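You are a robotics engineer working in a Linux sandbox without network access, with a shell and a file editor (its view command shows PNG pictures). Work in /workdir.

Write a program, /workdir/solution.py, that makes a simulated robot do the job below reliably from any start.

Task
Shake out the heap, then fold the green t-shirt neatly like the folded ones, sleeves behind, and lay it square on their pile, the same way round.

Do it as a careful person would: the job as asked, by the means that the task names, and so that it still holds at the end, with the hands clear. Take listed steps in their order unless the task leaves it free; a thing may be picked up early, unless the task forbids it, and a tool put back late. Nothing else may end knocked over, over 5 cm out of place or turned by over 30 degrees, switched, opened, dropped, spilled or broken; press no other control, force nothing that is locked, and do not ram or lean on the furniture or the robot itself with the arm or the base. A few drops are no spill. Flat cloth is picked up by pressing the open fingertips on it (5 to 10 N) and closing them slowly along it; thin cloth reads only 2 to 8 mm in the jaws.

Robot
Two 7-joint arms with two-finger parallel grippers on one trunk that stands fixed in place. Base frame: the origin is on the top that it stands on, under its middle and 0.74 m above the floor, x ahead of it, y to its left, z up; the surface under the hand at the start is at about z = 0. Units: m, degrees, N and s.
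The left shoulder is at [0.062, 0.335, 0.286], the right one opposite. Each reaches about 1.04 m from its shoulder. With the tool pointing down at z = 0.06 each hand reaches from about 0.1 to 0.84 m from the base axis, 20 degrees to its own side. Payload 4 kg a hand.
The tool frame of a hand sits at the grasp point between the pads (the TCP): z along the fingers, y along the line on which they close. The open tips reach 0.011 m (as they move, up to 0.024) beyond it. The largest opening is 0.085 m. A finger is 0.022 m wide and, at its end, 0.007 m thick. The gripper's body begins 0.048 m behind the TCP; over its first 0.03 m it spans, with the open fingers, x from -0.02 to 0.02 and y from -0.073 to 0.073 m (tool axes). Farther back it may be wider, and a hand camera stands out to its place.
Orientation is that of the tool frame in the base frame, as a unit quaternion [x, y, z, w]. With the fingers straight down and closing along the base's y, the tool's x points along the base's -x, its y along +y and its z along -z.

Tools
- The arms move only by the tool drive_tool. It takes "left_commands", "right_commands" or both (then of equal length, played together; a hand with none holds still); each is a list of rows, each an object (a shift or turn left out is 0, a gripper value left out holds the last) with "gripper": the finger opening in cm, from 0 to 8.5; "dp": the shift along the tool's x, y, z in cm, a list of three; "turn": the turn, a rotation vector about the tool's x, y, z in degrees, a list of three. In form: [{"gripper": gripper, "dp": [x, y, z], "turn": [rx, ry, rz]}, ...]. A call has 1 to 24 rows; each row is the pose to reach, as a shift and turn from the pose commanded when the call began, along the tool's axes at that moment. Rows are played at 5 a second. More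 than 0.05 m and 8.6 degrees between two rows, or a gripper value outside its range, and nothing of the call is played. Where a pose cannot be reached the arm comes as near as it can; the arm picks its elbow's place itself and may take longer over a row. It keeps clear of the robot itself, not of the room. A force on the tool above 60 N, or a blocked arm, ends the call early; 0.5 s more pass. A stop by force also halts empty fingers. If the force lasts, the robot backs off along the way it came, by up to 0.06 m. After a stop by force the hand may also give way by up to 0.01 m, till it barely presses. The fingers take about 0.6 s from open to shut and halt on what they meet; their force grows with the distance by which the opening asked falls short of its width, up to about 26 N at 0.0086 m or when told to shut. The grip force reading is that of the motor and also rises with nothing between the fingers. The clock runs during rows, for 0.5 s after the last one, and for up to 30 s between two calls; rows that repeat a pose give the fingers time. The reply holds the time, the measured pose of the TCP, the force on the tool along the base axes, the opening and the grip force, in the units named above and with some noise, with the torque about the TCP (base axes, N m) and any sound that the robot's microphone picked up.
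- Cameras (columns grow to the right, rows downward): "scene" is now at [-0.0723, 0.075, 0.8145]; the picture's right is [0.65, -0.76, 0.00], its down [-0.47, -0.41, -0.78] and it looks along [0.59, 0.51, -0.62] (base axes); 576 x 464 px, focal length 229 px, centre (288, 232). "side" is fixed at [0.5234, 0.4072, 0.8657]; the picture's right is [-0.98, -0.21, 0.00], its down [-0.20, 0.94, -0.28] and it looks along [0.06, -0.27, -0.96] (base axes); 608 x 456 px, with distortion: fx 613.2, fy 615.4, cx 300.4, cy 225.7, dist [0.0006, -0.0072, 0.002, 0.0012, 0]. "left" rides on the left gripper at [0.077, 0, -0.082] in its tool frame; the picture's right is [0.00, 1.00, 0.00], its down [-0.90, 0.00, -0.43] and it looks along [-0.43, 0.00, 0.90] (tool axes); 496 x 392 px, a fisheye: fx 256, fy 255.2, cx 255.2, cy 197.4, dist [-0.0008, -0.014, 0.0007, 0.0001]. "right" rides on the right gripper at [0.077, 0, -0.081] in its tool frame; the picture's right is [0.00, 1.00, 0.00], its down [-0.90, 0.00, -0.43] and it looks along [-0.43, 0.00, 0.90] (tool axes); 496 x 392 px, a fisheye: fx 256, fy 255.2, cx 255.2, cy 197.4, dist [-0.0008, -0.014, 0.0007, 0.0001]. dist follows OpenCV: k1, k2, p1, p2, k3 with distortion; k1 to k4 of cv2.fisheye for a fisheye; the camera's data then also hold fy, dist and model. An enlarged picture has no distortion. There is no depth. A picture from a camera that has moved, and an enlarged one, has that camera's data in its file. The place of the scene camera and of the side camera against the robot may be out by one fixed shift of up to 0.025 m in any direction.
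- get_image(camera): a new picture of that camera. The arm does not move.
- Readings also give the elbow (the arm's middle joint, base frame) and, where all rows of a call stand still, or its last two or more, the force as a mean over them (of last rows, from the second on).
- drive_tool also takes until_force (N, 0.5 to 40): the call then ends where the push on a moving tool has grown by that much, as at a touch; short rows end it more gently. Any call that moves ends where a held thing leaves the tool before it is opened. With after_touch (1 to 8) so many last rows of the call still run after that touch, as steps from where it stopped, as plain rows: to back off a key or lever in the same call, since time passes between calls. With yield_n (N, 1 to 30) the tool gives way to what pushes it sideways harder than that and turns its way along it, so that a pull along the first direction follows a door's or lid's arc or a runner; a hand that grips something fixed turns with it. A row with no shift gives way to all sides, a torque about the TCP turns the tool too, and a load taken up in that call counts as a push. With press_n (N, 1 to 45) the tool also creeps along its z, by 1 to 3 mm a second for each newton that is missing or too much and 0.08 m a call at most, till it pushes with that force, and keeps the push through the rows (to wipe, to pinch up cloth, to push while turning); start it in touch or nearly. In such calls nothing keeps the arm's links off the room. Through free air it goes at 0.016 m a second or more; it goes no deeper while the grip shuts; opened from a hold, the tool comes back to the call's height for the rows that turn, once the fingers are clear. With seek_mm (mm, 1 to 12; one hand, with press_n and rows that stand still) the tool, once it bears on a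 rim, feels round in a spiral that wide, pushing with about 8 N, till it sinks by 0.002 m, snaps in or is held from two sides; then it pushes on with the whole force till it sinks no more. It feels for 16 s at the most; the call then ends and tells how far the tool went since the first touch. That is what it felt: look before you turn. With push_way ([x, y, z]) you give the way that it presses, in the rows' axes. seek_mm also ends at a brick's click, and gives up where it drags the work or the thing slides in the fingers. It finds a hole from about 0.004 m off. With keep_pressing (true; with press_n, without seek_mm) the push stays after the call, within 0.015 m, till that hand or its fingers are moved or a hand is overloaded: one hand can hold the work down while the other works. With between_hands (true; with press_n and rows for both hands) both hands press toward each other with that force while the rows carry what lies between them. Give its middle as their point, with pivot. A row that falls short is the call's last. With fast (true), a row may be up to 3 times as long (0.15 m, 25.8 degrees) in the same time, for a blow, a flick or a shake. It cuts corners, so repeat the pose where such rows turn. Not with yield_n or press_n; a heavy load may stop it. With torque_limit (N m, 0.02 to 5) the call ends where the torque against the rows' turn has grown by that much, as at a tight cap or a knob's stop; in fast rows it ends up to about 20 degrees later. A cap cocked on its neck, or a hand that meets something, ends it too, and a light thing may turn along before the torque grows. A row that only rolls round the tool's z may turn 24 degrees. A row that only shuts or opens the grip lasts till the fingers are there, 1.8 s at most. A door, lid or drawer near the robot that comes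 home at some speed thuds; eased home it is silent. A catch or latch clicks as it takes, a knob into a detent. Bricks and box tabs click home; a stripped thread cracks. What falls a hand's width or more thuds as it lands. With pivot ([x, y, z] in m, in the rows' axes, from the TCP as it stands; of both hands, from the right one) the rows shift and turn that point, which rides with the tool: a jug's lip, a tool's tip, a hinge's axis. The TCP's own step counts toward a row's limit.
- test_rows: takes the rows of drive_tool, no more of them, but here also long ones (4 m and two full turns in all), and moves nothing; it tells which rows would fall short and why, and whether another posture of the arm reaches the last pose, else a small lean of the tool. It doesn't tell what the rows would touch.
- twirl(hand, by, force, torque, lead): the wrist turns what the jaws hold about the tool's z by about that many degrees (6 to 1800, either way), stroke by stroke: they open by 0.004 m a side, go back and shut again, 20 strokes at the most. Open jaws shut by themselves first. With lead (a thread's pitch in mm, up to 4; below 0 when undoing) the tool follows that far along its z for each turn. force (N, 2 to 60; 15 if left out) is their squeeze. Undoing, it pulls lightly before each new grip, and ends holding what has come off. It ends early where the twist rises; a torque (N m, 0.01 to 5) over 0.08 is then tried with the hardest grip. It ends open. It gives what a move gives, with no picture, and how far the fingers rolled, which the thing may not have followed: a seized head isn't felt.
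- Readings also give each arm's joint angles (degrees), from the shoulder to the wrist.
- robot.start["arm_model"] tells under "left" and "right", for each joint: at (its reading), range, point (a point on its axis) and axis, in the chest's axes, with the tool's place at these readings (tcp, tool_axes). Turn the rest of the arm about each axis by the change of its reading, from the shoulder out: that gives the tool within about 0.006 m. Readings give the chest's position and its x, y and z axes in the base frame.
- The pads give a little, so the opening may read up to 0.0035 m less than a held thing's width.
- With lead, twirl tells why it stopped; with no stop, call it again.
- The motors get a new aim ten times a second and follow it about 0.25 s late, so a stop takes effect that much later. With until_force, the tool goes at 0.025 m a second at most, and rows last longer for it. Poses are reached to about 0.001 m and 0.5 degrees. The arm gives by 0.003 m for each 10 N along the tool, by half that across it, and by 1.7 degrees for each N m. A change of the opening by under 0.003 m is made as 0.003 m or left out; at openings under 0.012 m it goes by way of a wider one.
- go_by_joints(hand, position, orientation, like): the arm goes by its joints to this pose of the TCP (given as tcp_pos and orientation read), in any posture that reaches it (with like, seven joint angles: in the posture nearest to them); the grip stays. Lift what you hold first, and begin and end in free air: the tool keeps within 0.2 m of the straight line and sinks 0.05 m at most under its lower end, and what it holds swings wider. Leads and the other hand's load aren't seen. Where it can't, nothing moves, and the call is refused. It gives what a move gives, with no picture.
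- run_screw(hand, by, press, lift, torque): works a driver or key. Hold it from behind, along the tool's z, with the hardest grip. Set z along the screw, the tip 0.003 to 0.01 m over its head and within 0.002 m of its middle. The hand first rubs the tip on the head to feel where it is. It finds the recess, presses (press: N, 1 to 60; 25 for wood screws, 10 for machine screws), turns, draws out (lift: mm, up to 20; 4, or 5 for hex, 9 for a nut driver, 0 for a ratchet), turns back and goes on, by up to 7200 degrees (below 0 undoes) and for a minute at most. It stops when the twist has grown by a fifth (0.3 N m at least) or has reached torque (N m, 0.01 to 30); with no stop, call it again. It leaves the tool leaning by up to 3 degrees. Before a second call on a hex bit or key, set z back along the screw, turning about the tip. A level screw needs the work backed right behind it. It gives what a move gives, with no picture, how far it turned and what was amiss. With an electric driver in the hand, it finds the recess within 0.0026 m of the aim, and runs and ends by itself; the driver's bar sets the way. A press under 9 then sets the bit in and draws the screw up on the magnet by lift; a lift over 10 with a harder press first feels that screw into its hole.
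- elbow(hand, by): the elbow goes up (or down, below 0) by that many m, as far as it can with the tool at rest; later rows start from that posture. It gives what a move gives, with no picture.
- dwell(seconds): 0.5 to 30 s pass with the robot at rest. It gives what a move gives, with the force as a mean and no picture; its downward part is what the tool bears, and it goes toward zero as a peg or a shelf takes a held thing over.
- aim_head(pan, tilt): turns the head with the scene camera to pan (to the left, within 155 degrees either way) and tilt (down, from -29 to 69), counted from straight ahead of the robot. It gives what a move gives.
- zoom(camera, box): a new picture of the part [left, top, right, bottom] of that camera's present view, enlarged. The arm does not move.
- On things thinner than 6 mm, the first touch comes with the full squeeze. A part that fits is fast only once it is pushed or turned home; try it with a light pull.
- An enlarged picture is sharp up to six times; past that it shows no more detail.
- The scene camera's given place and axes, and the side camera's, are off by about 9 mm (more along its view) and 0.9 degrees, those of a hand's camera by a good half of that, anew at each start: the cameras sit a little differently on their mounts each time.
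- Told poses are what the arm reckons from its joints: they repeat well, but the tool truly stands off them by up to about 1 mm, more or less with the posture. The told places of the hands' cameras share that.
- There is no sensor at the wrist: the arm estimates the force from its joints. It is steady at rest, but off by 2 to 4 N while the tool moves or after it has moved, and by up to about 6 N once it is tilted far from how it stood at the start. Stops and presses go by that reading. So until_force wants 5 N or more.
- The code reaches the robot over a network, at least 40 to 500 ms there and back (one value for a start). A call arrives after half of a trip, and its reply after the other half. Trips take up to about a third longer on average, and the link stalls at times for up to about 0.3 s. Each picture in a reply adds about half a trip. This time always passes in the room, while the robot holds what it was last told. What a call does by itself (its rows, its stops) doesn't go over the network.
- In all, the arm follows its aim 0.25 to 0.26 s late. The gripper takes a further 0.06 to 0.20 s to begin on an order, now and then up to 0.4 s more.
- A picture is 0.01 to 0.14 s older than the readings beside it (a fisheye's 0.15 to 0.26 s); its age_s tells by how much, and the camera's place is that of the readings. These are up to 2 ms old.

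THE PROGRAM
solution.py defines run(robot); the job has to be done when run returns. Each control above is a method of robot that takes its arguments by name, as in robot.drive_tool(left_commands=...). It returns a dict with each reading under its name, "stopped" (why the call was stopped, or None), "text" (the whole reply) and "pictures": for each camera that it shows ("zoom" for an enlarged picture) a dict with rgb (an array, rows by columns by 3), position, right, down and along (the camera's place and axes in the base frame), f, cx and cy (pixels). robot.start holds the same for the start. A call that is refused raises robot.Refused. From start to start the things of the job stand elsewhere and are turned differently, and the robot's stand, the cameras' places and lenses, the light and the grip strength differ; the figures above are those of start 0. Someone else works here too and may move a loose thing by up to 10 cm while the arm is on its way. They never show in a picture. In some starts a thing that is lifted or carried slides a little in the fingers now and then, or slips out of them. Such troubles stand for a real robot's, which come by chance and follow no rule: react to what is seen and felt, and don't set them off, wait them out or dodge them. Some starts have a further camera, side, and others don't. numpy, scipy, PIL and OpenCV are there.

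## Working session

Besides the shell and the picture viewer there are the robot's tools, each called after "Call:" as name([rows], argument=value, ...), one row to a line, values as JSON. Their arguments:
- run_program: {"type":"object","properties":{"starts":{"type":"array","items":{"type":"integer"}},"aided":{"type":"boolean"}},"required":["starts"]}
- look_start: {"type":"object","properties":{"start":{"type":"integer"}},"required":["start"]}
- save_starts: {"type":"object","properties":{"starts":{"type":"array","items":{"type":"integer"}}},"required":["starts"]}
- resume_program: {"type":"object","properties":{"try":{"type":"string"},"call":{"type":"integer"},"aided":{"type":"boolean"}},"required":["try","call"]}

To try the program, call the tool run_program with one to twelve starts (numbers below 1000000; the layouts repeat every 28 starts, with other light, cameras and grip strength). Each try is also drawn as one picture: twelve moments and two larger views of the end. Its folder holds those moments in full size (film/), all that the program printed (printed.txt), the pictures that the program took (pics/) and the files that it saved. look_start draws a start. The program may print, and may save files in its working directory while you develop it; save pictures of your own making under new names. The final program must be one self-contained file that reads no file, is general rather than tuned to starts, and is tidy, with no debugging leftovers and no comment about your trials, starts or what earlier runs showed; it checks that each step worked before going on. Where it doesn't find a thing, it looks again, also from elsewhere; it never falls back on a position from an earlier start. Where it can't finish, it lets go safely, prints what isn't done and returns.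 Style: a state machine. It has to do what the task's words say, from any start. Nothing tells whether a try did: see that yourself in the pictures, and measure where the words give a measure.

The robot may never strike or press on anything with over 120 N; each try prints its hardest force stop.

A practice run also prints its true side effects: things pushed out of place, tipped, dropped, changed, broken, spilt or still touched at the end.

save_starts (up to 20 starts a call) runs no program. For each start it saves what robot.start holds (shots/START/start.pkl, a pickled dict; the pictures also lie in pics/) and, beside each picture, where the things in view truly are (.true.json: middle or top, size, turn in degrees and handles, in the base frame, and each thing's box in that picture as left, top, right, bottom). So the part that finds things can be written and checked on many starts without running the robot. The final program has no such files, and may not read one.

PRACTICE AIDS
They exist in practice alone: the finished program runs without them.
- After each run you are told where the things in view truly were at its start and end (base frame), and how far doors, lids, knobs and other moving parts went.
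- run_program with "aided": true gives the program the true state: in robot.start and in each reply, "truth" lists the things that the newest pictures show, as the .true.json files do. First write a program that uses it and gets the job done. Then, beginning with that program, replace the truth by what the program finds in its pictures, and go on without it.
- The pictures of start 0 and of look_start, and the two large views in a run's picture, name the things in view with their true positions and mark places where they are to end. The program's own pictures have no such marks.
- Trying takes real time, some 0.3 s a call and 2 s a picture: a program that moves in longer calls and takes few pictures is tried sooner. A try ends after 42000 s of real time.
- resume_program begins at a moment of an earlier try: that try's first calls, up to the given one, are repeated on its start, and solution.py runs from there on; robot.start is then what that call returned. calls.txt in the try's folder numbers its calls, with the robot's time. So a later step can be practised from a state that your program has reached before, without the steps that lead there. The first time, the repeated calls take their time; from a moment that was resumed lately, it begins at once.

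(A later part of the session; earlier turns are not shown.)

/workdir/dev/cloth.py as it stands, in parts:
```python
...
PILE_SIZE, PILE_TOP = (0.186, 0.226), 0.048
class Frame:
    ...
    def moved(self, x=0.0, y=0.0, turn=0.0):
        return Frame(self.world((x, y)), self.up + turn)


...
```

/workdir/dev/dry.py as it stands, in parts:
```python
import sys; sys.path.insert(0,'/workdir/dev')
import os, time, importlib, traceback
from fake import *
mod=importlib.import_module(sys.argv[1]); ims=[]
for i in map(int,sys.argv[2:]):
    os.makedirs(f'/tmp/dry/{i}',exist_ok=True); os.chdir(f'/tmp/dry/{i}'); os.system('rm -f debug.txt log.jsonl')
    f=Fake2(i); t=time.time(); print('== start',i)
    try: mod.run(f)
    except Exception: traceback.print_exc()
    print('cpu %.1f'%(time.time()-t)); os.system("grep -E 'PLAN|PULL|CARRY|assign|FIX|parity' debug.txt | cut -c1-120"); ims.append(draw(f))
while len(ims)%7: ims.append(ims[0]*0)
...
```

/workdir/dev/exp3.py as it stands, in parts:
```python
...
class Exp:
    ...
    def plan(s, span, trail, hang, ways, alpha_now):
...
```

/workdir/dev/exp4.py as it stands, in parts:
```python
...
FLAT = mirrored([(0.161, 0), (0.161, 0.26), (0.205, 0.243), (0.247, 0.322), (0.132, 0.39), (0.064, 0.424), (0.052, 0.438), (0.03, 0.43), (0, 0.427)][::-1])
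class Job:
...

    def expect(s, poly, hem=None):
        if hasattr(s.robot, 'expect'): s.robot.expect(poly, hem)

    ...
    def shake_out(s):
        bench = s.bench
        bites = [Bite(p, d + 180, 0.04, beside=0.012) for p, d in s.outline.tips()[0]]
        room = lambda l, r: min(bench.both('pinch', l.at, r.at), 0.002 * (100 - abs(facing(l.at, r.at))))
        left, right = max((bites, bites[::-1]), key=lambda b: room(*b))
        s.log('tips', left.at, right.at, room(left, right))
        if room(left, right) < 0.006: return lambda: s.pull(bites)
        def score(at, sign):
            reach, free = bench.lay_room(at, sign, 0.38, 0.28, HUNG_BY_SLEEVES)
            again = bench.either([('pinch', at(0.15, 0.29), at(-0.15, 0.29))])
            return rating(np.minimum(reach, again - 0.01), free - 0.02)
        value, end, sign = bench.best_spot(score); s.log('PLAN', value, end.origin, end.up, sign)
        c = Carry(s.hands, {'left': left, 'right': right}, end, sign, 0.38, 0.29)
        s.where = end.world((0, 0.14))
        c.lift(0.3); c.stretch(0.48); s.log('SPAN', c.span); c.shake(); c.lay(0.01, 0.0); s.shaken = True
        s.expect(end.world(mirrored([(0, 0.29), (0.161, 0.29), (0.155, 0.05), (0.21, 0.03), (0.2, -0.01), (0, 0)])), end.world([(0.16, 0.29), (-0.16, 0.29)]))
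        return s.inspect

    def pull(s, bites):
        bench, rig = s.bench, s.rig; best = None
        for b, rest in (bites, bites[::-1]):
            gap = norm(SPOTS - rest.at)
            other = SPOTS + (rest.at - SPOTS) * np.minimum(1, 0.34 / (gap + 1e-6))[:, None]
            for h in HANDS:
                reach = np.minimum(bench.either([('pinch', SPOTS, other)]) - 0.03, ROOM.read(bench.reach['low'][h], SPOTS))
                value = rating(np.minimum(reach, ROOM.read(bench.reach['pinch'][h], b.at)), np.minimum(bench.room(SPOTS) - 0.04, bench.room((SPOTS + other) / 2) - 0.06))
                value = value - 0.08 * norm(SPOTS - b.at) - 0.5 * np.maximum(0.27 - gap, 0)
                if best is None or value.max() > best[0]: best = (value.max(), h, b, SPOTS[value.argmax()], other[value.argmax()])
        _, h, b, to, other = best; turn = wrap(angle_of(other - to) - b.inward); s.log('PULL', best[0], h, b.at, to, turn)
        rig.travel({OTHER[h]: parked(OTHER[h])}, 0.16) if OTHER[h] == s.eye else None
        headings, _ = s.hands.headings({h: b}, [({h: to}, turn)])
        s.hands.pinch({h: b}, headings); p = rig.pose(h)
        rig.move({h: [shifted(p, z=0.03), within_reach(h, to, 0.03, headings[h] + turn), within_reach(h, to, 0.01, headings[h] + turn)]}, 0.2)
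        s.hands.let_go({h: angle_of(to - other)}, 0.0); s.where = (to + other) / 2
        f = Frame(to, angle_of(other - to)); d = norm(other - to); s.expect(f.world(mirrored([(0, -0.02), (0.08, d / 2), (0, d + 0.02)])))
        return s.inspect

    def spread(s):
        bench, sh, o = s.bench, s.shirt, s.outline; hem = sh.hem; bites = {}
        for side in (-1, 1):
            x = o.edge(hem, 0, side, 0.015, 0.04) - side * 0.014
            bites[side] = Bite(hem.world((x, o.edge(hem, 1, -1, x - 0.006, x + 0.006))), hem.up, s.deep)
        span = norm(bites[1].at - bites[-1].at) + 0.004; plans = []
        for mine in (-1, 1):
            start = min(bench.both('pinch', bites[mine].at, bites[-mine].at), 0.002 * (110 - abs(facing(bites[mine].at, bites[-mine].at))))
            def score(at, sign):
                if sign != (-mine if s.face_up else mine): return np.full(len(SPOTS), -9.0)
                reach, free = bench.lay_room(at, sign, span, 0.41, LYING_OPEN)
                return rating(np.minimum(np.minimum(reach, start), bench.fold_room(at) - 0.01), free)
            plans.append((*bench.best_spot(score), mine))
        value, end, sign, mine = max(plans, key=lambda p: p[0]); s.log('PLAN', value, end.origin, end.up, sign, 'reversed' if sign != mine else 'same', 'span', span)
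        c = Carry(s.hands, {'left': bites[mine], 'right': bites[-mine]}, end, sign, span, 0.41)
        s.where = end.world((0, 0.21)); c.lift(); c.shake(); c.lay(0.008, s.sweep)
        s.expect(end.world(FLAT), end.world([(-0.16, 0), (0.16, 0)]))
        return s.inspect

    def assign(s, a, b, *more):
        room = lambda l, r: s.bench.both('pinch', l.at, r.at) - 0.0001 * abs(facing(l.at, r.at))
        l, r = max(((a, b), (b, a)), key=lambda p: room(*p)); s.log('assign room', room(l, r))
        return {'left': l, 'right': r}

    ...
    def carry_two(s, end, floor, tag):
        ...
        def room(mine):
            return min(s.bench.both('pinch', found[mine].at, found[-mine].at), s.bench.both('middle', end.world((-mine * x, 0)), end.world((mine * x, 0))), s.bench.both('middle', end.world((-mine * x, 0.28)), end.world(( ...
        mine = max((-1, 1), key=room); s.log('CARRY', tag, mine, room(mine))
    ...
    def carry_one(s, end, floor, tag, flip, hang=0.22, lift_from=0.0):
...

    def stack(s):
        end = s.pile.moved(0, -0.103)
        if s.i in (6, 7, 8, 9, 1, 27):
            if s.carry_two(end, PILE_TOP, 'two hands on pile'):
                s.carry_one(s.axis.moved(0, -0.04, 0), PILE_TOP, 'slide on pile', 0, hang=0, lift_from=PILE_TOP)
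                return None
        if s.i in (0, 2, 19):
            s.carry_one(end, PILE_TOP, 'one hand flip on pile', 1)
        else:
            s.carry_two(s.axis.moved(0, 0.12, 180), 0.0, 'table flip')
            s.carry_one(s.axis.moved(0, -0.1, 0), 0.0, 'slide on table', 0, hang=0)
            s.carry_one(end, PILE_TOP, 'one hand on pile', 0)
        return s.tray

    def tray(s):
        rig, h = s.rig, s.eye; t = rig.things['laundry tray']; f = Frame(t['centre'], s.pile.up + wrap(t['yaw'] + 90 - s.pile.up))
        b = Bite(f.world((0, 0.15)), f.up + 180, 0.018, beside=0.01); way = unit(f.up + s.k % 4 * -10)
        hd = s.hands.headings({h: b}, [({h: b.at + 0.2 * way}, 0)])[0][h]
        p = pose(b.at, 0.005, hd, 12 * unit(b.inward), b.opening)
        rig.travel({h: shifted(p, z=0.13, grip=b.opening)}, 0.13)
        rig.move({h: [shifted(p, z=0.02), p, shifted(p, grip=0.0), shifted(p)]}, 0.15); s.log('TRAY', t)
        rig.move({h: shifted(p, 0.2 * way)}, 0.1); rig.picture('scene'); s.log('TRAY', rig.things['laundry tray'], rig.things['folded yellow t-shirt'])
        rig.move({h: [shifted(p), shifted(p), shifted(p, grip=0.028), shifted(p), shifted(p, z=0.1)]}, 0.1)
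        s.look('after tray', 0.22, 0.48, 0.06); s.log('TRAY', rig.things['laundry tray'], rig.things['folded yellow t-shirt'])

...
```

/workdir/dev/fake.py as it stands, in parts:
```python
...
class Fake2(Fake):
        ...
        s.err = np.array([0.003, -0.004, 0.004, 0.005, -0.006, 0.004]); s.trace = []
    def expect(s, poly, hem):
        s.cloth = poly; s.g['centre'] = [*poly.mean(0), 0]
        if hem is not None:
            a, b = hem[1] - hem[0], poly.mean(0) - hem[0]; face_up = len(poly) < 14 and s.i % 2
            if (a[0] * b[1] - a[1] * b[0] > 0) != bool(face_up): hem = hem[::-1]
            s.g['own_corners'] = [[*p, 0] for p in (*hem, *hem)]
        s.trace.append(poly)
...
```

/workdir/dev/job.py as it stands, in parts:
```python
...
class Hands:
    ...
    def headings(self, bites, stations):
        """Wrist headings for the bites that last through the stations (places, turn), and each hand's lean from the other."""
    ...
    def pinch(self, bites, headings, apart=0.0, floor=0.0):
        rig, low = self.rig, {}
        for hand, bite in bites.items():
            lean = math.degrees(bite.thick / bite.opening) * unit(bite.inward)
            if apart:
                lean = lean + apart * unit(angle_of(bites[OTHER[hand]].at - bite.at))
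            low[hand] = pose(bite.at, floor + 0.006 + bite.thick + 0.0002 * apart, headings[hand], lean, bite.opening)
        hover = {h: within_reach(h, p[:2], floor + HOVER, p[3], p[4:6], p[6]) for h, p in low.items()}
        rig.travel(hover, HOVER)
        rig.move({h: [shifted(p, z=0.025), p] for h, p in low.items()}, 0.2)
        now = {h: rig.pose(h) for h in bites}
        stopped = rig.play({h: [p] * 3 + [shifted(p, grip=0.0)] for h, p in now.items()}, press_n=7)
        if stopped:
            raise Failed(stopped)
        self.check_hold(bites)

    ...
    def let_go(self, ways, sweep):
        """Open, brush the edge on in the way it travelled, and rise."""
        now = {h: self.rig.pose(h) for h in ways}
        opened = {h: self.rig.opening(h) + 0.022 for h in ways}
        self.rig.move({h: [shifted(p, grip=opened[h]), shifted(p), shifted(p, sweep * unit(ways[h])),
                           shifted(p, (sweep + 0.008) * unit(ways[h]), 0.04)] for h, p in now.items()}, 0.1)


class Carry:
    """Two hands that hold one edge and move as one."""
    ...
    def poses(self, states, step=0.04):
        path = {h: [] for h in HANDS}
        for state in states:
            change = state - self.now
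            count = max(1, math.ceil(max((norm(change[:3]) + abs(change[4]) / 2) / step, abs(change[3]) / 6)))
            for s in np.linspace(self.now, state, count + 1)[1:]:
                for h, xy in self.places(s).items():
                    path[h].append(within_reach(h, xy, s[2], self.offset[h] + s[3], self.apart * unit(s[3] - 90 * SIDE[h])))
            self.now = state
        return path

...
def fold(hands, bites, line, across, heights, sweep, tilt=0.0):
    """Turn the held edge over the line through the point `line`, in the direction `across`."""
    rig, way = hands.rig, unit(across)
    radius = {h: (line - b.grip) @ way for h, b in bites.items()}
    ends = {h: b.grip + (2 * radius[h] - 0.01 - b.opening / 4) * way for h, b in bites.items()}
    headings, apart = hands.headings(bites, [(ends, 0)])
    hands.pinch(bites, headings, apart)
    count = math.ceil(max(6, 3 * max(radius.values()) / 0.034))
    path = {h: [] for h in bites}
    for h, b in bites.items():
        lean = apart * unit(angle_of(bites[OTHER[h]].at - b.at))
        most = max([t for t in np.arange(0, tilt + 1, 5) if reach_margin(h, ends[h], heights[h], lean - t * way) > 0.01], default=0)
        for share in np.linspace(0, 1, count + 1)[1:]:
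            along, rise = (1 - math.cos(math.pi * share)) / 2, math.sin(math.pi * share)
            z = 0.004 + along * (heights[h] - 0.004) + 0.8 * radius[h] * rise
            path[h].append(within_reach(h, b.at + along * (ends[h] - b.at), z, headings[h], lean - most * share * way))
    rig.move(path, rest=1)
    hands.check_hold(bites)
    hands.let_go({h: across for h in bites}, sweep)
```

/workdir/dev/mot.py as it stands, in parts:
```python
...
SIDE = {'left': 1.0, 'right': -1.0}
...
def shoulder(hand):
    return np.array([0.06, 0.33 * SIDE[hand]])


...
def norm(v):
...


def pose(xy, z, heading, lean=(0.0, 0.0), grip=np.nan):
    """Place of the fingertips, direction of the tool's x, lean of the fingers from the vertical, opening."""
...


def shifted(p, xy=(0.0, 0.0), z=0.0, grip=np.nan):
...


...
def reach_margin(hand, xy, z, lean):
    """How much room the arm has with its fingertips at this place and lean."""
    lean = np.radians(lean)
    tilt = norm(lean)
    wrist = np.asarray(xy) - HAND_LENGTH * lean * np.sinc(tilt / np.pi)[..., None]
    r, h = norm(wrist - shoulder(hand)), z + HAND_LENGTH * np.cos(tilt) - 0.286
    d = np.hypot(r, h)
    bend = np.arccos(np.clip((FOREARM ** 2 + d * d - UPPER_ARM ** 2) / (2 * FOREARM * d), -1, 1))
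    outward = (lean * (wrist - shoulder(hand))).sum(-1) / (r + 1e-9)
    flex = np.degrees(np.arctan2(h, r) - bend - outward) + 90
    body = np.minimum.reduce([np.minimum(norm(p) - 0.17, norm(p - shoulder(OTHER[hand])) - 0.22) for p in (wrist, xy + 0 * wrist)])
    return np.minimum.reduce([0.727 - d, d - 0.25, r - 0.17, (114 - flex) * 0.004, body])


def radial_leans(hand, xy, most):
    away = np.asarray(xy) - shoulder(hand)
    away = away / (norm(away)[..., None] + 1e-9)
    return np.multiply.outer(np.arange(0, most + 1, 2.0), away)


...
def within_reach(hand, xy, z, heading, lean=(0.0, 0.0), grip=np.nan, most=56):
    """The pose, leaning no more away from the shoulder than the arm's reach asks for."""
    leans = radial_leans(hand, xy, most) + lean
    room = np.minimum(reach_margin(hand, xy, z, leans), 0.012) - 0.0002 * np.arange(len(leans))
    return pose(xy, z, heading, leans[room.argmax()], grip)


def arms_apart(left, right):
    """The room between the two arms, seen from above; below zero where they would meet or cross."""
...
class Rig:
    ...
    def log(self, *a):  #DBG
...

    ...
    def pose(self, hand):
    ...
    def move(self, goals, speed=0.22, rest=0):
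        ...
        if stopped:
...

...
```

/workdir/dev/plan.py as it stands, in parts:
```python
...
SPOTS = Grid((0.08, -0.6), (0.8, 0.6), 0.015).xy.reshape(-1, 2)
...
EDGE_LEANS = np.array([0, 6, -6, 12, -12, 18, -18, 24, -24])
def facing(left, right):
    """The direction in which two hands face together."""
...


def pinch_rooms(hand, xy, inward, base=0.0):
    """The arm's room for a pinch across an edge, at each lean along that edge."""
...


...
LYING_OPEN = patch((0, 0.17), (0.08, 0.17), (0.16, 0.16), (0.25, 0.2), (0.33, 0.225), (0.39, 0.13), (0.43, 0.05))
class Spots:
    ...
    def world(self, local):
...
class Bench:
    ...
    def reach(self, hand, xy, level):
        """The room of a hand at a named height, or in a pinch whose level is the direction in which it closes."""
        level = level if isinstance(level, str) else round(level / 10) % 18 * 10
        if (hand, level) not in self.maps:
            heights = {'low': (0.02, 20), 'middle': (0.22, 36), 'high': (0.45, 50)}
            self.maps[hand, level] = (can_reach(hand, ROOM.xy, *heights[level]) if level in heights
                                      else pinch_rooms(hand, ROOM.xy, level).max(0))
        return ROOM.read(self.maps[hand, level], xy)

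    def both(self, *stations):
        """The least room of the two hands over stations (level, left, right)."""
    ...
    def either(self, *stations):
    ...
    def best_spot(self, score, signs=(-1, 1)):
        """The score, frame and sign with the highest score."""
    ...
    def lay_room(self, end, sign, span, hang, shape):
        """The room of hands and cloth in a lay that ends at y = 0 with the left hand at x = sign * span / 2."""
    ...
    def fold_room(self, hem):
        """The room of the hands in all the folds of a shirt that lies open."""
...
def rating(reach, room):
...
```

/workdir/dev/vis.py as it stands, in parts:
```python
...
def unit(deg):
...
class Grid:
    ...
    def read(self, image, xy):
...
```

View /workdir/view/dry.png

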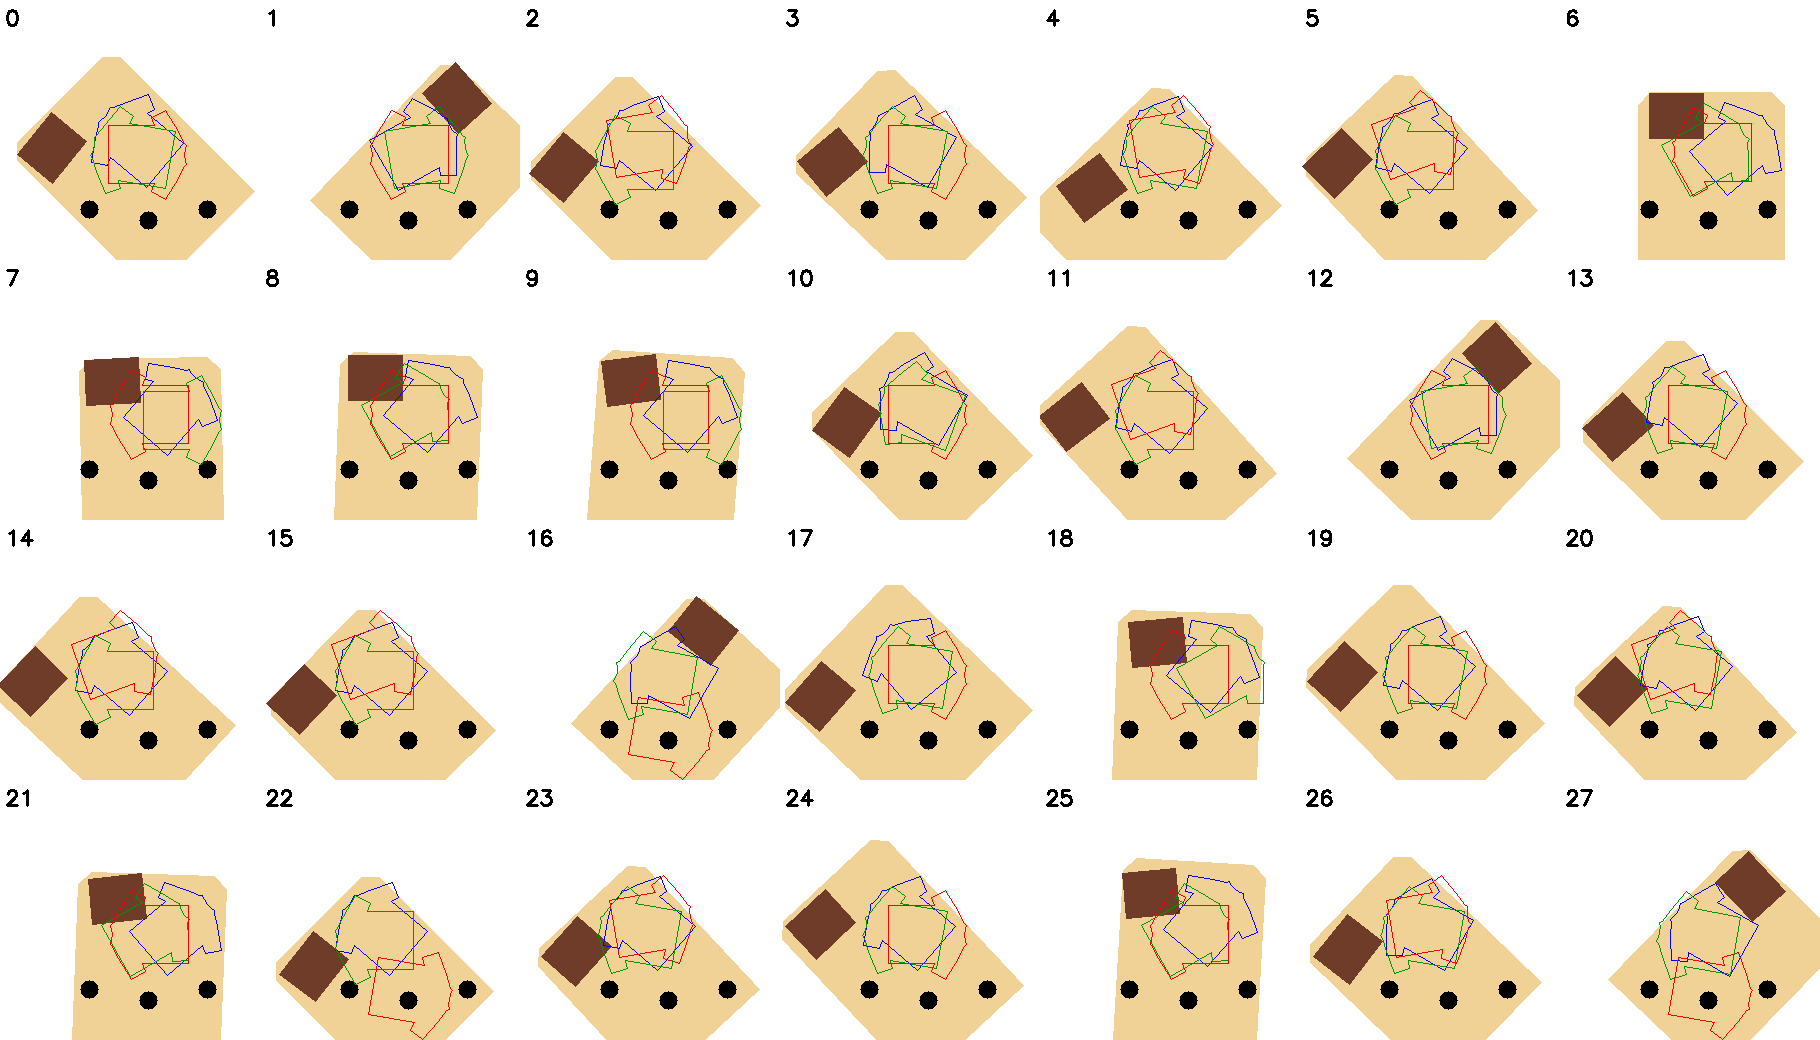

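```bash
cd /workdir; python3 - <<'EOF'
import re
s=open('dev/job.py').read()
s=s.replace("""            low[hand] = pose(bite.at, floor + 0.006 + bite.thick + 0.0002 * apart, headings[hand], lean, bite.opening)
""","""            lean = lean + EDGE_LEANS[pinch_rooms(hand, bite.at, bite.inward, lean).argmax()] * unit(bite.inward + 90)
            low[hand] = pose(bite.at, floor + 0.006 + bite.thick + 0.0002 * norm(lean), headings[hand], lean, bite.opening)
            rig.log('pinch', hand, low[hand])  #DBG
""")
s=s.replace("""        rig.move({h: [shifted(p, z=0.025), p] for h, p in low.items()}, 0.2)
""","""        rig.move({h: [within_reach(h, p[:2], p[2] + 0.025, p[3], p[4:6]), p] for h, p in low.items()}, 0.2)
""")
s=s.replace("""        self.rig.move({h: [shifted(p, grip=opened[h]), shifted(p), shifted(p, sweep * unit(ways[h])),
                           shifted(p, (sweep + 0.008) * unit(ways[h]), 0.04)] for h, p in now.items()}, 0.1)
""","""        self.rig.move({h: [shifted(p, grip=opened[h]), shifted(p),
                           *[within_reach(h, p[:2] + far * unit(ways[h]), p[2] + up, p[3], p[4:6]) for far, up in ((sweep, 0), (sweep + 0.008, 0.04))]]
                       for h, p in now.items()}, 0.1)
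""")
s=s.replace("""            z = 0.004 + along * (heights[h] - 0.004) + 0.8 * radius[h] * rise
            path[h].append(within_reach(h, b.at + along * (ends[h] - b.at), z, headings[h], lean - most * share * way))
""","""            z = 0.004 + along * (heights[h] - 0.004) + 0.8 * radius[h] * rise
            path[h].append(within_reach(h, b.at + along * (ends[h] - b.at), z, headings[h], lean - most * share * way + first * (1 - along)))
""").replace("""        most = max([t""","""        first = rig.pose(h)[4:6] - lean
        most = max([t""")
open('dev/job.py','w').write(s)

s=open('dev/exp4.py').read()
s=s.replace("room = lambda l, r: min(bench.both('pinch', l.at, r.at), 0.002 * (100 - abs(facing(l.at, r.at))))","room = s.pair_room")
s=s.replace("""            again = bench.either([('pinch', at(0.15, 0.29), at(-0.15, 0.29))])""","""            again = bench.either((at.up, at.world((0.15, 0.29)), at.world((-0.15, 0.29))))""")
s=s.replace("if room(left, right) < 0.006","if room(left, right) < 0.004")
s=s.replace("bench.either([('pinch', SPOTS, other)]) - 0.03, ROOM.read(bench.reach['low'][h], SPOTS))","bench.either(('upright', SPOTS, other)) - 0.03, bench.reach(h, SPOTS, 'low'))")
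s=s.replace("ROOM.read(bench.reach['pinch'][h], b.at)","bench.reach(h, b.at, b.inward)")
a=s.index("        span = norm(bites[1].at - bites[-1].at) + 0.004; plans = []"); b=s.index("        c = Carry(s.hands, {'left': bites[mine]")
s=s[:a]+"""        span = norm(bites[1].at - bites[-1].at) + 0.004; sign = -1
        rooms = {m: s.pair_room(bites[m], bites[-m]) for m in (-1, 1)}
        mine = 1 if s.face_up else -1
        final = rooms[mine] > -0.004
        if not final: mine = -mine
        def score(end, sign):
            reach, free = bench.lay_room(end, sign, span, 0.41, LYING_OPEN)
            if final: return rating(np.minimum(reach, bench.fold_room(end)), free)
            l, r = end.world((0.15, 0.01)), end.world((-0.15, 0.01))
            return rating(np.minimum(reach, bench.both((end.up, l, r), (end.up, r, l)) - 0.015), np.minimum.reduce([free + 0.04, bench.room(l) - 0.03, bench.room(r) - 0.03]))
        value, end, sign = bench.best_spot(score, (-1,)); s.log('PLAN', value, end.origin, end.up, 'final' if final else 'swap', 'reversed' if sign != mine else 'same', 'span', span, rooms)
"""+s[b:]
s=s.replace("s.expect(end.world(FLAT), end.world([(-0.16, 0), (0.16, 0)]))","s.expect(end.world(FLAT), end.world([(-0.16, 0), (0.16, 0)]), not final)")
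s=s.replace("def expect(s, poly, hem=None):\n        if hasattr(s.robot, 'expect'): s.robot.expect(poly, hem)","def expect(s, poly, hem=None, up=None):\n        if hasattr(s.robot, 'expect'): s.robot.expect(poly, hem, up)")
s=s.replace("""    def assign(s, a, b, *more):
        room = lambda l, r: s.bench.both('pinch', l.at, r.at) - 0.0001 * abs(facing(l.at, r.at))
""","""    def pair_room(s, l, r):
        return min(pinch_rooms('left', l.at, l.inward).max(), pinch_rooms('right', r.at, r.inward).max(), arms_apart(l.at, r.at))

    def assign(s, a, b, *more):
        room = lambda l, r: s.pair_room(l, r) - 0.0001 * abs(facing(l.at, r.at))
""")
s=s.replace("min(s.bench.both('pinch', found[mine].at, found[-mine].at), s.bench.both('middle', end.world((-mine * x, 0)), end.world((mine * x, 0))), s.bench.both('middle', end.world((-mine * x, 0.28)), end.world((mine * x, 0.28))))","min(s.pair_room(found[mine], found[-mine]) + 0.02, s.bench.both(*[('middle', end.world((-mine * x, y)), end.world((mine * x, y))) for y in (0, 0.28)]) + 0.02)")
open('dev/exp4.py','w').write(s)
s=open('dev/plan.py').read()
s=s.replace("heights = {'low'","heights = {'upright': (0.0, 0), 'low'")
open('dev/plan.py','w').write(s)
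s=open('dev/fake.py').read()
s=s.replace("def expect(s, poly, hem):","def expect(s, poly, hem, up):").replace("face_up = len(poly) < 14 and s.i % 2","face_up = s.i % 2 if up is None else up")
open('dev/fake.py','w').write(s)
EOF
(python3 dev/dry.py exp4 6 0 7 24 8 2 > /tmp/d1.txt 2>&1; cp view/dry.png view/dry1.png) & sleep 5; python3 dev/dry.py exp4 9 14 1 19 27 11 > /tmp/d2.txt 2>&1; wait; cat /tmp/d1.txt /tmp/d2.txt | cut -c1-200
```

```text
PLAN 0.068 [ 0.335 -0.195] 0.0 -1
FIX [ 2.824 -4.175  0.241  4.958 -5.496  0.304]
PLAN -0.061 [0.275 0.18 ] -60.0 swap reversed span 0.298 {-1: -0.2889675450130715, 1: 0.04}
PLAN 0.015 [0.275 0.015] -40.0 final reversed span 0.301 {-1: 0.01213668290381581, 1: 0.011200000000000002}
assign room 0.028
assign room 0.031
assign room 0.036
CARRY two hands on pile -1 -0.01
wrong parity
CARRY table flip -1 0.06
PULL 0.058 left [0.521 0.38 ] [0.485 0.12 ] 64.817
PLAN 0.074 [0.26 0.12] -20.0 -1
FIX [ 2.341 -4.276  0.175  4.171 -4.572 -0.488]
PLAN 0.07 [ 0.35  -0.105] 80.0 swap reversed span 0.299 {-1: -0.23247707578282598, 1: 0.04}
PLAN 0.071 [ 0.305 -0.09 ] 50.0 final reversed span 0.302 {-1: 0.04, 1: 0.04}
assign room 0.02
assign room 0.023
assign room 0.035
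PLAN 0.068 [ 0.335 -0.165] 0.0 -1
FIX [ 2.108 -4.4    1.611  4.525 -4.378  3.173]
PLAN 0.015 [0.245 0.015] -40.0 final reversed span 0.298 {-1: -0.2932396425894843, 1: 0.04}
assign room 0.033
assign room 0.016
assign room 0.031
CARRY two hands on pile -1 -0.01
wrong parity
CARRY table flip -1 0.06
PULL 0.061 left [0.522 0.398] [0.44  0.225] 24.836
PLAN 0.073 [0.26  0.195] -20.0 -1
FIX [ 2.278 -3.742 -0.42   5.342 -4.485 -0.153]
PLAN 0.039 [ 0.335 -0.06 ] 80.0 swap reversed span 0.3 {-1: -0.21290164212411922, 1: 0.04}
PLAN 0.058 [ 0.29 -0.03] 50.0 final reversed span 0.301 {-1: 0.024588319273225828, 1: 0.024588319273225828}
assign room 0.034
assign room 0.025
assign room 0.035
CARRY table flip -1 0.06
PLAN 0.068 [ 0.335 -0.18 ] 0.0 -1
FIX [ 2.134 -4.847  3.001  3.451 -4.427  1.507]
PLAN -0.061 [0.275 0.18 ] -60.0 swap reversed span 0.296 {-1: -0.2904472674357854, 1: 0.04}
PLAN 0.023 [0.26  0.015] -40.0 final reversed span 0.3 {-1: 0.013036594551545017, 1: 0.011200000000000002}
assign room 0.034
assign room 0.025
assign room 0.036
CARRY two hands on pile -1 -0.008
wrong parity
CARRY table flip -1 0.06
PLAN 0.072 [0.32  0.255] -40.0 -1
FIX [ 2.255 -2.688  0.224  7.237 -4.461 -0.71 ]
PLAN -0.0 [ 0.335 -0.045] 80.0 swap reversed span 0.299 {-1: -0.14282369622151148, 1: 0.04}
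PLAN 0.034 [ 0.275 -0.015] 50.0 final reversed span 0.302 {-1: 0.022191982494165402, 1: 0.022191982494165402}
assign room 0.035
assign room 0.016
assign room 0.035
== start 6
!!! REACH left [ 0.628 -0.244  0.056] 0.7413560217239223 0.7402737668397322
!!! REACH left [ 0.629 -0.245  0.05 ] 0.7740099524436241 0.7729210017354035
!!! REACH left [ 0.631 -0.247  0.044] 0.8070083245658406 0.8060869351801484
!!! REACH left [ 0.633 -0.249  0.038] 0.8400412136796477 0.8394111208531913
!!! REACH left [ 0.633 -0.249  0.038] 0.8400144568695678 0.8393860308307787
!!! REACH left [ 0.633 -0.249  0.038] 0.8400144568695678 0.8393860308307787
!!! REACH left [ 0.633 -0.249  0.038] 0.8400144568695678 0.8393860308307787
!!! REACH left [ 0.633 -0.249  0.038] 0.8400144568695678 0.8393860308307787
!!! REACH left [ 0.633 -0.249  0.058] 0.8410254167603286 0.8393860308307787
!!! REACH left [ 0.633 -0.249  0.078] 0.8425100685000114 0.8393860308307787
!!! REACH left [ 0.625 -0.245  0.111] 0.8181198209776956 0.8101696852453809
!!! REACH left [ 0.618 -0.24   0.145] 0.7956876405610785 0.7808996967866308
!!! REACH left [ 0.611 -0.236  0.178] 0.7752475171025179 0.7518093889971634
!!! REACH left [ 0.604 -0.232  0.212] 0.7568071889470311 0.7231336166686656
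!!! REACH left [ 0.596 -0.228  0.245] 0.740347093909445 0.6951053482230113
!!! REACH left [ 0.578 -0.132  0.028] 0.7397631883146489 0.7384097622554369
!!! REACH left [ 0.578 -0.152  0.028] 0.7541204911431386 0.7527930234484246
!!! REACH left [ 0.578 -0.172  0.028] 0.7687299750869165 0.7674279212784709
!!! REACH left [ 0.578 -0.154  0.028] 0.7554456149902576 0.7541193060188836
!!! REACH left [ 0.578 -0.136  0.028] 0.7423597210839804 0.741010124735552
end 190.9
cpu 6.0
== start 0
end 159.3
cpu 5.4
== start 7
!!! REACH left [ 0.595 -0.246  0.054] 0.746092399188522 0.7447706282550672
!!! REACH left [ 0.597 -0.247  0.046] 0.7789035626045369 0.7778553659334123
!!! REACH left [ 0.599 -0.249  0.038] 0.8118247156239244 0.8111589429560451
!!! REACH left [ 0.599 -0.249  0.038] 0.8118459077448569 0.8111817566584482
!!! REACH left [ 0.599 -0.249  0.038] 0.8118459077448569 0.8111817566584482
!!! REACH left [ 0.599 -0.249  0.038] 0.8118459077448569 0.8111817566584482
!!! REACH left [ 0.599 -0.249  0.038] 0.8118459077448569 0.8111817566584482
!!! REACH left [ 0.599 -0.249  0.058] 0.8129003967874118 0.8111817566584483
!!! REACH left [ 0.599 -0.249  0.078] 0.8144448000154413 0.8111817566584483
!!! REACH left [ 0.592 -0.245  0.111] 0.7929354028309026 0.7847246714346182
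!!! REACH left [ 0.585 -0.241  0.145] 0.7735086257188339 0.7582857030321533
!!! REACH left [ 0.579 -0.237  0.178] 0.7561814485546847 0.732062010850476
!!! REACH left [ 0.572 -0.233  0.212] 0.7409427414653086 0.7062517128931497
end 161.8
cpu 5.6
== start 24
end 186.8
cpu 5.9
== start 8
!!! REACH left [ 0.614 -0.245  0.054] 0.749049915647882 0.7478590047835
!!! REACH left [ 0.616 -0.247  0.046] 0.7892088090328193 0.7881940975448135
!!! REACH left [ 0.618 -0.249  0.038] 0.8295361007575478 0.8288980224319948
!!! REACH left [ 0.618 -0.249  0.038] 0.829557703246156 0.8289213497184226
!!! REACH left [ 0.618 -0.249  0.038] 0.829557703246156 0.8289213497184226
!!! REACH left [ 0.618 -0.249  0.038] 0.829557703246156 0.8289213497184226
!!! REACH left [ 0.618 -0.249  0.038] 0.829557703246156 0.8289213497184226
!!! REACH left [ 0.618 -0.249  0.058] 0.8305813908955861 0.8289213497184224
!!! REACH left [ 0.618 -0.249  0.078] 0.8320846776554992 0.8289213497184224
!!! REACH left [ 0.611 -0.245  0.111] 0.8078137384765228 0.7997666946631612
!!! REACH left [ 0.604 -0.241  0.145] 0.7855358166506591 0.7705659939698835
!!! REACH left [ 0.597 -0.236  0.178] 0.7652851421668554 0.7415522281771184
!!! REACH left [ 0.589 -0.232  0.212] 0.7470688643711542 0.7129600895229529
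!!! REACH left [ 0.572 -0.146  0.028] 0.7456533295722325 0.7443107609680302
!!! REACH left [ 0.572 -0.166  0.028] 0.7602676893572576 0.7589511178206981
!!! REACH left [ 0.572 -0.148  0.028] 0.7469788039268622 0.7456374346949057
!!! REACH left [ 0.572 -0.13   0.028] 0.7338905944712958 0.7325253948677445
end 192.5
cpu 5.8
== start 2
!!! REACH right [0.195 0.04  0.038] 0.23622413240441775 0.23569398636982672
!!! REACH right [0.18  0.052 0.034] 0.22499803629289988 0.2249976598289771
!!! REACH right [0.165 0.064 0.029] 0.22543903030191875 0.2251864033609885
!!! REACH right [0.165 0.064 0.029] 0.22543903030191875 0.2251864033609885
!!! REACH right [0.165 0.064 0.029] 0.22548596258587614 0.2252323017223529
!!! REACH right [0.165 0.064 0.029] 0.22548596258587614 0.2252323017223529
!!! REACH right [0.165 0.064 0.029] 0.22548596258587614 0.2252323017223529
!!! REACH right [0.163 0.065 0.042] 0.22361871865981128 0.22361849313795312
!!! REACH right [0.16  0.067 0.055] 0.22234744837372566 0.22206053487532848
!!! REACH right [0.158 0.068 0.069] 0.22167678166099367 0.22055926894033626
end 163.4
cpu 5.5
PLAN 0.068 [ 0.335 -0.165] 0.0 -1
FIX [ 2.63  -3.238  2.705  6.176 -5.368  1.555]
PLAN 0.023 [0.26  0.015] -40.0 final reversed span 0.298 {-1: -0.2932022180299141, 1: 0.04}
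assign room 0.033
assign room 0.029
assign room 0.036
CARRY two hands on pile -1 -0.019
wrong parity
CARRY table flip -1 0.06
PULL 0.057 left [0.627 0.382] [0.5  0.18] -46.456
PLAN 0.071 [0.29  0.255] -40.0 -1
FIX [ 1.834 -2.296  0.232  8.024 -3.572 -0.339]
PLAN -0.035 [ 0.335 -0.03 ] 90.0 swap reversed span 0.3 {-1: -0.13368802825074685, 1: 0.04}
PLAN 0.015 [0.26 0.  ] 50.0 final reversed span 0.298 {-1: 0.02217307322127368, 1: 0.02217307322127368}
assign room 0.034
assign room 0.014
assign room 0.035
CARRY table flip -1 0.06
PULL 0.061 right [ 0.527 -0.357] [ 0.425 -0.225] 24.112
PLAN 0.057 [0.29 0.06] -40.0 -1
FIX [ 0.856 -4.279  0.954  4.667 -1.937  0.042]
PLAN 0.031 [0.305 0.135] -60.0 final reversed span 0.3 {-1: -0.1995642188415499, 1: 0.04}
assign room 0.035
assign room 0.01
assign room 0.024
CARRY two hands on pile -1 0.005
PULL 0.062 left [0.675 0.272] [0.545 0.12 ] -49.487
PLAN 0.072 [0.41 0.3 ] -40.0 -1
FIX [ 2.268 -3.367  0.695  6.079 -4.538 -0.381]
PLAN 0.064 [ 0.29  -0.045] 50.0 final reversed span 0.299 {-1: -0.1519161126891093, 1: 0.04}
assign room 0.035
assign room 0.018
assign room 0.035
PLAN 0.038 [ 0.29  -0.075] 40.0 -1
FIX [ 2.157 -4.44   0.165  4.17  -4.296 -0.404]
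PLAN 0.02 [ 0.275 -0.195] 60.0 final reversed span 0.299 {-1: -0.1909784445429599, 1: 0.04}
assign room 0.034
assign room 0.01
assign room 0.011
CARRY two hands on pile -1 0.009
PULL 0.059 left [0.491 0.446] [0.455 0.195] 56.949
PLAN 0.072 [0.29  0.255] -40.0 -1
FIX [ 2.97  -4.215  1.065  4.47  -5.846  0.294]
PLAN 0.049 [0.275 0.   ] 50.0 final reversed span 0.299 {-1: -0.1322638032418652, 1: 0.04}
assign room 0.035
assign room 0.025
assign room 0.035
CARRY table flip -1 0.06
== start 9
!!! REACH left [ 0.611 -0.242  0.054] 0.7485563228637577 0.7473129914668089
!!! REACH left [ 0.613 -0.244  0.046] 0.785044550041772 0.7840159116918389
!!! REACH left [ 0.615 -0.246  0.038] 0.821686059222277 0.8210282831668698
!!! REACH left [ 0.615 -0.246  0.038] 0.8216837386974639 0.8210275457335506
!!! REACH left [ 0.615 -0.246  0.038] 0.8216837386974639 0.8210275457335506
!!! REACH left [ 0.615 -0.246  0.038] 0.8216837386974639 0.8210275457335506
!!! REACH left [ 0.615 -0.246  0.038] 0.8216837386974639 0.8210275457335506
!!! REACH left [ 0.615 -0.246  0.058] 0.8227256186693732 0.8210275457335506
!!! REACH left [ 0.615 -0.246  0.078] 0.8242516125492044 0.8210275457335506
!!! REACH left [ 0.608 -0.242  0.111] 0.8010277360061743 0.792902521978365
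!!! REACH left [ 0.602 -0.238  0.145] 0.7798177151588802 0.7647641961382905
!!! REACH left [ 0.595 -0.234  0.178] 0.7606476045033684 0.736834780982044
!!! REACH left [ 0.588 -0.23   0.212] 0.7435162035597429 0.7093376307790914
end 162.8
cpu 5.4
== start 14
!!! REACH left [0.182 0.39  0.411] 0.4427406935665619 0.09929171743627255
!!! REACH left [0.179 0.386 0.407] 0.42504568186500474 0.05895938236226494
!!! REACH left [0.177 0.382 0.403] 0.40620893812821124 0.022357133552922327
!!! REACH left [0.174 0.378 0.399] 0.3864159662233019 0.02486242395775063
!!! REACH left [0.172 0.374 0.394] 0.3658786596472588 0.05798793669239881
!!! REACH left [0.17  0.37  0.389] 0.3448411667157002 0.09023238060481784
!!! REACH left [0.168 0.367 0.384] 0.32358772223149007 0.11950984319476347
!!! REACH left [0.166 0.298 0.304] 0.2396393386278036 0.14535376681023102
!!! REACH left [0.168 0.294 0.303] 0.25016337182377973 0.11970752633981567
!!! REACH left [0.17  0.29  0.302] 0.2616728018635535 0.09044409759434859
!!! REACH left [0.172 0.286 0.301] 0.2739939137679 0.05821274238750756
!!! REACH left [0.174 0.282 0.299] 0.28696333918548583 0.025079650324788736
!!! REACH left [0.177 0.278 0.297] 0.30042928502682853 0.022187730494081754
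!!! REACH left [0.179 0.274 0.295] 0.3142514260533714 0.05871325772580378
!!! REACH left [0.182 0.27  0.292] 0.3283000411263048 0.099023339798345
!!! REACH left [0.188 0.146 0.065] 0.2407487977478354 0.2241137651077643
!!! REACH left [0.172 0.126 0.04 ] 0.24053376630057752 0.23213679745085836
!!! REACH left [0.35  0.231 0.043] 0.2445533816135296 0.23779188028714582
end 195.9
cpu 6.0
== start 1
!!! REACH right [ 0.208 -0.175  0.088] 0.24162690043497698 0.21453561763967421
!!! REACH right [ 0.19  -0.159  0.065] 0.23173146937148234 0.21433805141867632
!!! REACH right [ 0.171 -0.144  0.042] 0.22638269565368577 0.21685046666177438
!!! REACH right [ 0.156 -0.131  0.038] 0.22918333867418184 0.22091627990223972
!!! REACH right [ 0.141 -0.118  0.034] 0.23373677622543731 0.2266801282871089
!!! REACH right [ 0.141 -0.118  0.034] 0.23373677622543731 0.2266801282871089
!!! REACH right [ 0.14  -0.118  0.034] 0.2337324538869175 0.22667567138976344
!!! REACH right [ 0.14  -0.118  0.034] 0.2337324538869175 0.22667567138976344
!!! REACH right [ 0.14  -0.118  0.034] 0.2337324538869175 0.22667567138976344
!!! REACH right [ 0.138 -0.116  0.047] 0.2381875231379754 0.2275665142344668
!!! REACH right [ 0.136 -0.115  0.061] 0.24332182420610138 0.2284850083131797
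end 141.9
cpu 5.7
== start 19
end 146.7
cpu 5.4
== start 27
!!! REACH left [0.26  0.211 0.157] 0.23660973457196566 0.1640284789994349
!!! REACH left [0.241 0.195 0.134] 0.2133578044348352 0.1542156455199756
!!! REACH left [0.223 0.18  0.111] 0.19311311463337189 0.14774181628426336
!!! REACH left [0.204 0.164 0.087] 0.17691108920771867 0.14505474411531266
!!! REACH left [0.186 0.149 0.064] 0.16594013389482384 0.14636314036430143
!!! REACH left [0.167 0.133 0.041] 0.16127138214982178 0.1515635658058926
!!! REACH left [0.152 0.12  0.037] 0.1665807350384249 0.15854672774934356
!!! REACH left [0.137 0.108 0.033] 0.1741316280041338 0.16763834668789782
!!! REACH left [0.137 0.108 0.033] 0.1741316280041338 0.16763834668789782
!!! REACH left [0.137 0.108 0.033] 0.17411656230728206 0.16761907072684068
!!! REACH left [0.137 0.108 0.033] 0.17411656230728206 0.16761907072684068
!!! REACH left [0.137 0.108 0.033] 0.17411656230728206 0.16761907072684068
!!! REACH left [0.135 0.106 0.047] 0.17946224194142732 0.1689731457618105
!!! REACH left [0.133 0.104 0.06 ] 0.1856518060061871 0.17035820299644136
!!! REACH left [0.131 0.102 0.073] 0.19260391387989045 0.17177349297820546
end 134.2
cpu 5.6
== start 11
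end 175.8
cpu 6.1
```

```bash
cd /workdir; python3 - <<'EOF'
s=open('dev/mot.py').read()
s=s.replace("""    return np.minimum.reduce([0.727 - d, d - 0.25, r - 0.17, (114 - flex) * 0.004, body])
""","""    ahead = ((wrist - shoulder(hand)) * (xy - shoulder(hand))).sum(-1) / (norm(xy - shoulder(hand)) + 1e-9)
    return np.minimum.reduce([0.727 - d, d - 0.25, ahead - 0.17, (114 - flex) * 0.004, body])
""")
s=s.replace("""    return np.multiply.outer(np.arange(0, most + 1, 2.0), away)""","""    return np.multiply.outer(sorted(np.arange(-min(most, 16), most + 1, 2.0), key=abs), away)""")
s=s.replace("- 0.0002 * np.arange(len(leans))","- 0.0001 * np.arange(len(leans))")
open('dev/mot.py','w').write(s)
s=open('dev/job.py').read()
s=s.replace("""                    path[h].append(within_reach(h, xy, s[2], self.offset[h] + s[3], self.apart * unit(s[3] - 90 * SIDE[h])))""","""                    lean = self.apart * np.clip((0.32 - s[4]) / 0.07, 0, 1) * unit(s[3] - 90 * SIDE[h])
                    path[h].append(within_reach(h, xy, s[2], self.offset[h] + s[3], lean))""")
open('dev/job.py','w').write(s)
s=open('dev/exp4.py').read()
a=s.index("    def stack(s):"); b=s.index("    def tray(s):")
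s=s[:a]+"""    def stack(s):
        end = s.pile.moved(0, -0.103)
        if s.i in (1, 27): s.carry_two(end, PILE_TOP, 'two hands on pile')
        elif s.i in (24, 11):
            s.carry_two(s.axis.moved(0, 0.3, 180), 0.0, 'table flip')
            s.carry_one(end, PILE_TOP, 'one hand on pile', 0)
        else: s.carry_one(end, PILE_TOP, 'one hand flip on pile', 1)
        if s.i in (24, 14): return s.tray
        s.carry_one(s.axis.moved(0.01 * (s.k % 2), -0.03, 0), PILE_TOP, 'slide on pile', 0, hang=0, lift_from=PILE_TOP)

"""+s[b:]
open('dev/exp4.py','w').write(s)
EOF
(python3 dev/dry.py exp4 6 0 7 24 8 2 > /tmp/d1.txt 2>&1; cp view/dry.png view/dry1.png) & sleep 5; python3 dev/dry.py exp4 9 14 1 19 27 11 > /tmp/d2.txt 2>&1; wait; cat /tmp/d1.txt /tmp/d2.txt | grep -v FIX | cut -c1-110
```

```text
PLAN 0.068 [ 0.245 -0.195] 0.0 -1
PLAN -0.036 [0.365 0.015] -100.0 swap reversed span 0.298 {-1: -0.26787371151305783, 1: 0.04}
PLAN 0.03 [0.26 0.  ] -40.0 final reversed span 0.301 {-1: 0.03577131387936164, 1: 0.04}
assign room 0.034
assign room 0.011
assign room 0.036
PULL 0.058 left [0.521 0.38 ] [0.485 0.12 ] 64.817
PLAN 0.075 [0.215 0.06 ] 0.0 -1
PLAN 0.07 [ 0.35  -0.105] 80.0 swap reversed span 0.3 {-1: -0.28880772322656706, 1: 0.04}
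PLAN 0.071 [ 0.305 -0.09 ] 50.0 final reversed span 0.302 {-1: 0.04, 1: 0.04}
assign room 0.02
assign room 0.022
assign room 0.035
PLAN 0.068 [ 0.245 -0.18 ] 0.0 -1
PLAN 0.024 [0.245 0.015] -40.0 final reversed span 0.298 {-1: -0.2713024103329212, 1: 0.04}
assign room 0.033
assign room 0.015
assign room 0.029
PULL 0.061 left [0.522 0.398] [0.44  0.225] 24.836
PLAN 0.074 [0.26  0.165] 0.0 -1
PLAN 0.052 [ 0.35 -0.06] 90.0 swap reversed span 0.298 {-1: -0.2774991813185374, 1: 0.04}
PLAN 0.064 [ 0.29  -0.045] 50.0 final reversed span 0.3 {-1: 0.04, 1: 0.04}
assign room 0.035
assign room 0.02
assign room 0.035
CARRY table flip -1 0.023
PLAN 0.068 [ 0.245 -0.18 ] 0.0 -1
PLAN -0.026 [0.365 0.015] -100.0 swap reversed span 0.298 {-1: -0.2705885944717833, 1: 0.04}
PLAN 0.042 [0.26  0.015] -40.0 final reversed span 0.301 {-1: 0.03687348873698729, 1: 0.04}
assign room 0.034
assign room 0.023
assign room 0.036
PLAN 0.073 [0.23 0.18] 0.0 -1
PLAN 0.022 [ 0.35 -0.06] 90.0 swap reversed span 0.3 {-1: -0.26841233999231784, 1: 0.04}
PLAN 0.034 [ 0.29 -0.03] 50.0 final reversed span 0.3 {-1: 0.04, 1: 0.04}
assign room 0.035
assign room 0.024
assign room 0.035
== start 6
end 156.6
cpu 6.6
== start 0
end 169.7
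cpu 6.9
== start 7
end 130.2
cpu 6.6
== start 24
end 174.2
cpu 7.4
== start 8
end 157.8
cpu 7.0
== start 2
end 157.3
cpu 6.7
PLAN 0.073 [ 0.305 -0.15 ] -10.0 -1
PLAN 0.042 [0.26  0.015] -40.0 final reversed span 0.299 {-1: -0.31353794657438067, 1: 0.04}
assign room 0.033
assign room 0.027
assign room 0.036
PULL 0.057 left [0.627 0.382] [0.5  0.18] -46.456
PLAN 0.073 [0.215 0.225] 0.0 -1
PLAN -0.035 [ 0.335 -0.03 ] 90.0 swap reversed span 0.298 {-1: -0.2552721379952744, 1: 0.04}
PLAN 0.024 [0.26 0.  ] 50.0 final reversed span 0.298 {-1: 0.02220840364144469, 1: 0.02220840364144469}
assign room 0.035
assign room 0.014
assign room 0.035
PULL 0.061 right [ 0.527 -0.357] [ 0.425 -0.225] 24.112
PLAN 0.072 [ 0.185 -0.06 ] 10.0 -1
PLAN 0.031 [0.305 0.135] -60.0 final reversed span 0.299 {-1: -0.25510426425782223, 1: 0.04}
assign room 0.036
assign room 0.01
assign room 0.025
CARRY two hands on pile -1 0.005
PULL 0.062 left [0.675 0.272] [0.545 0.12 ] -49.487
PLAN 0.074 [0.23  0.165] -10.0 -1
PLAN 0.058 [ 0.29 -0.03] 50.0 final reversed span 0.3 {-1: -0.24459946235216004, 1: 0.04}
assign room 0.035
assign room 0.022
assign room 0.035
PLAN 0.059 [ 0.17  -0.015] 10.0 -1
PLAN 0.02 [ 0.275 -0.195] 60.0 final reversed span 0.3 {-1: -0.26213132992501476, 1: 0.04}
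assign room 0.034
assign room 0.01
assign room 0.011
CARRY two hands on pile -1 0.009
PULL 0.059 left [0.491 0.446] [0.455 0.195] 56.949
PLAN 0.074 [0.23 0.21] 0.0 -1
PLAN 0.052 [0.275 0.   ] 50.0 final reversed span 0.298 {-1: -0.2626911468221365, 1: 0.04}
assign room 0.034
assign room 0.025
assign room 0.035
CARRY table flip -1 0.0
== start 9
end 130.2
cpu 6.2
== start 14
end 159.7
cpu 7.1
== start 1
end 145.4
cpu 7.1
== start 19
end 143.0
cpu 6.8
== start 27
!!! REACH left [0.153 0.212 0.037] 0.2403439021878018 0.23548156483464486
!!! REACH left [0.133 0.208 0.033] 0.23134843245474068 0.22710630642016985
!!! REACH left [0.133 0.208 0.033] 0.23134843245474068 0.22710630642016985
!!! REACH left [0.133 0.208 0.033] 0.23133516894694556 0.22708702181228638
!!! REACH left [0.133 0.208 0.033] 0.23133516894694556 0.22708702181228638
end 135.6
cpu 6.7
== start 11
end 161.1
cpu 7.0
```

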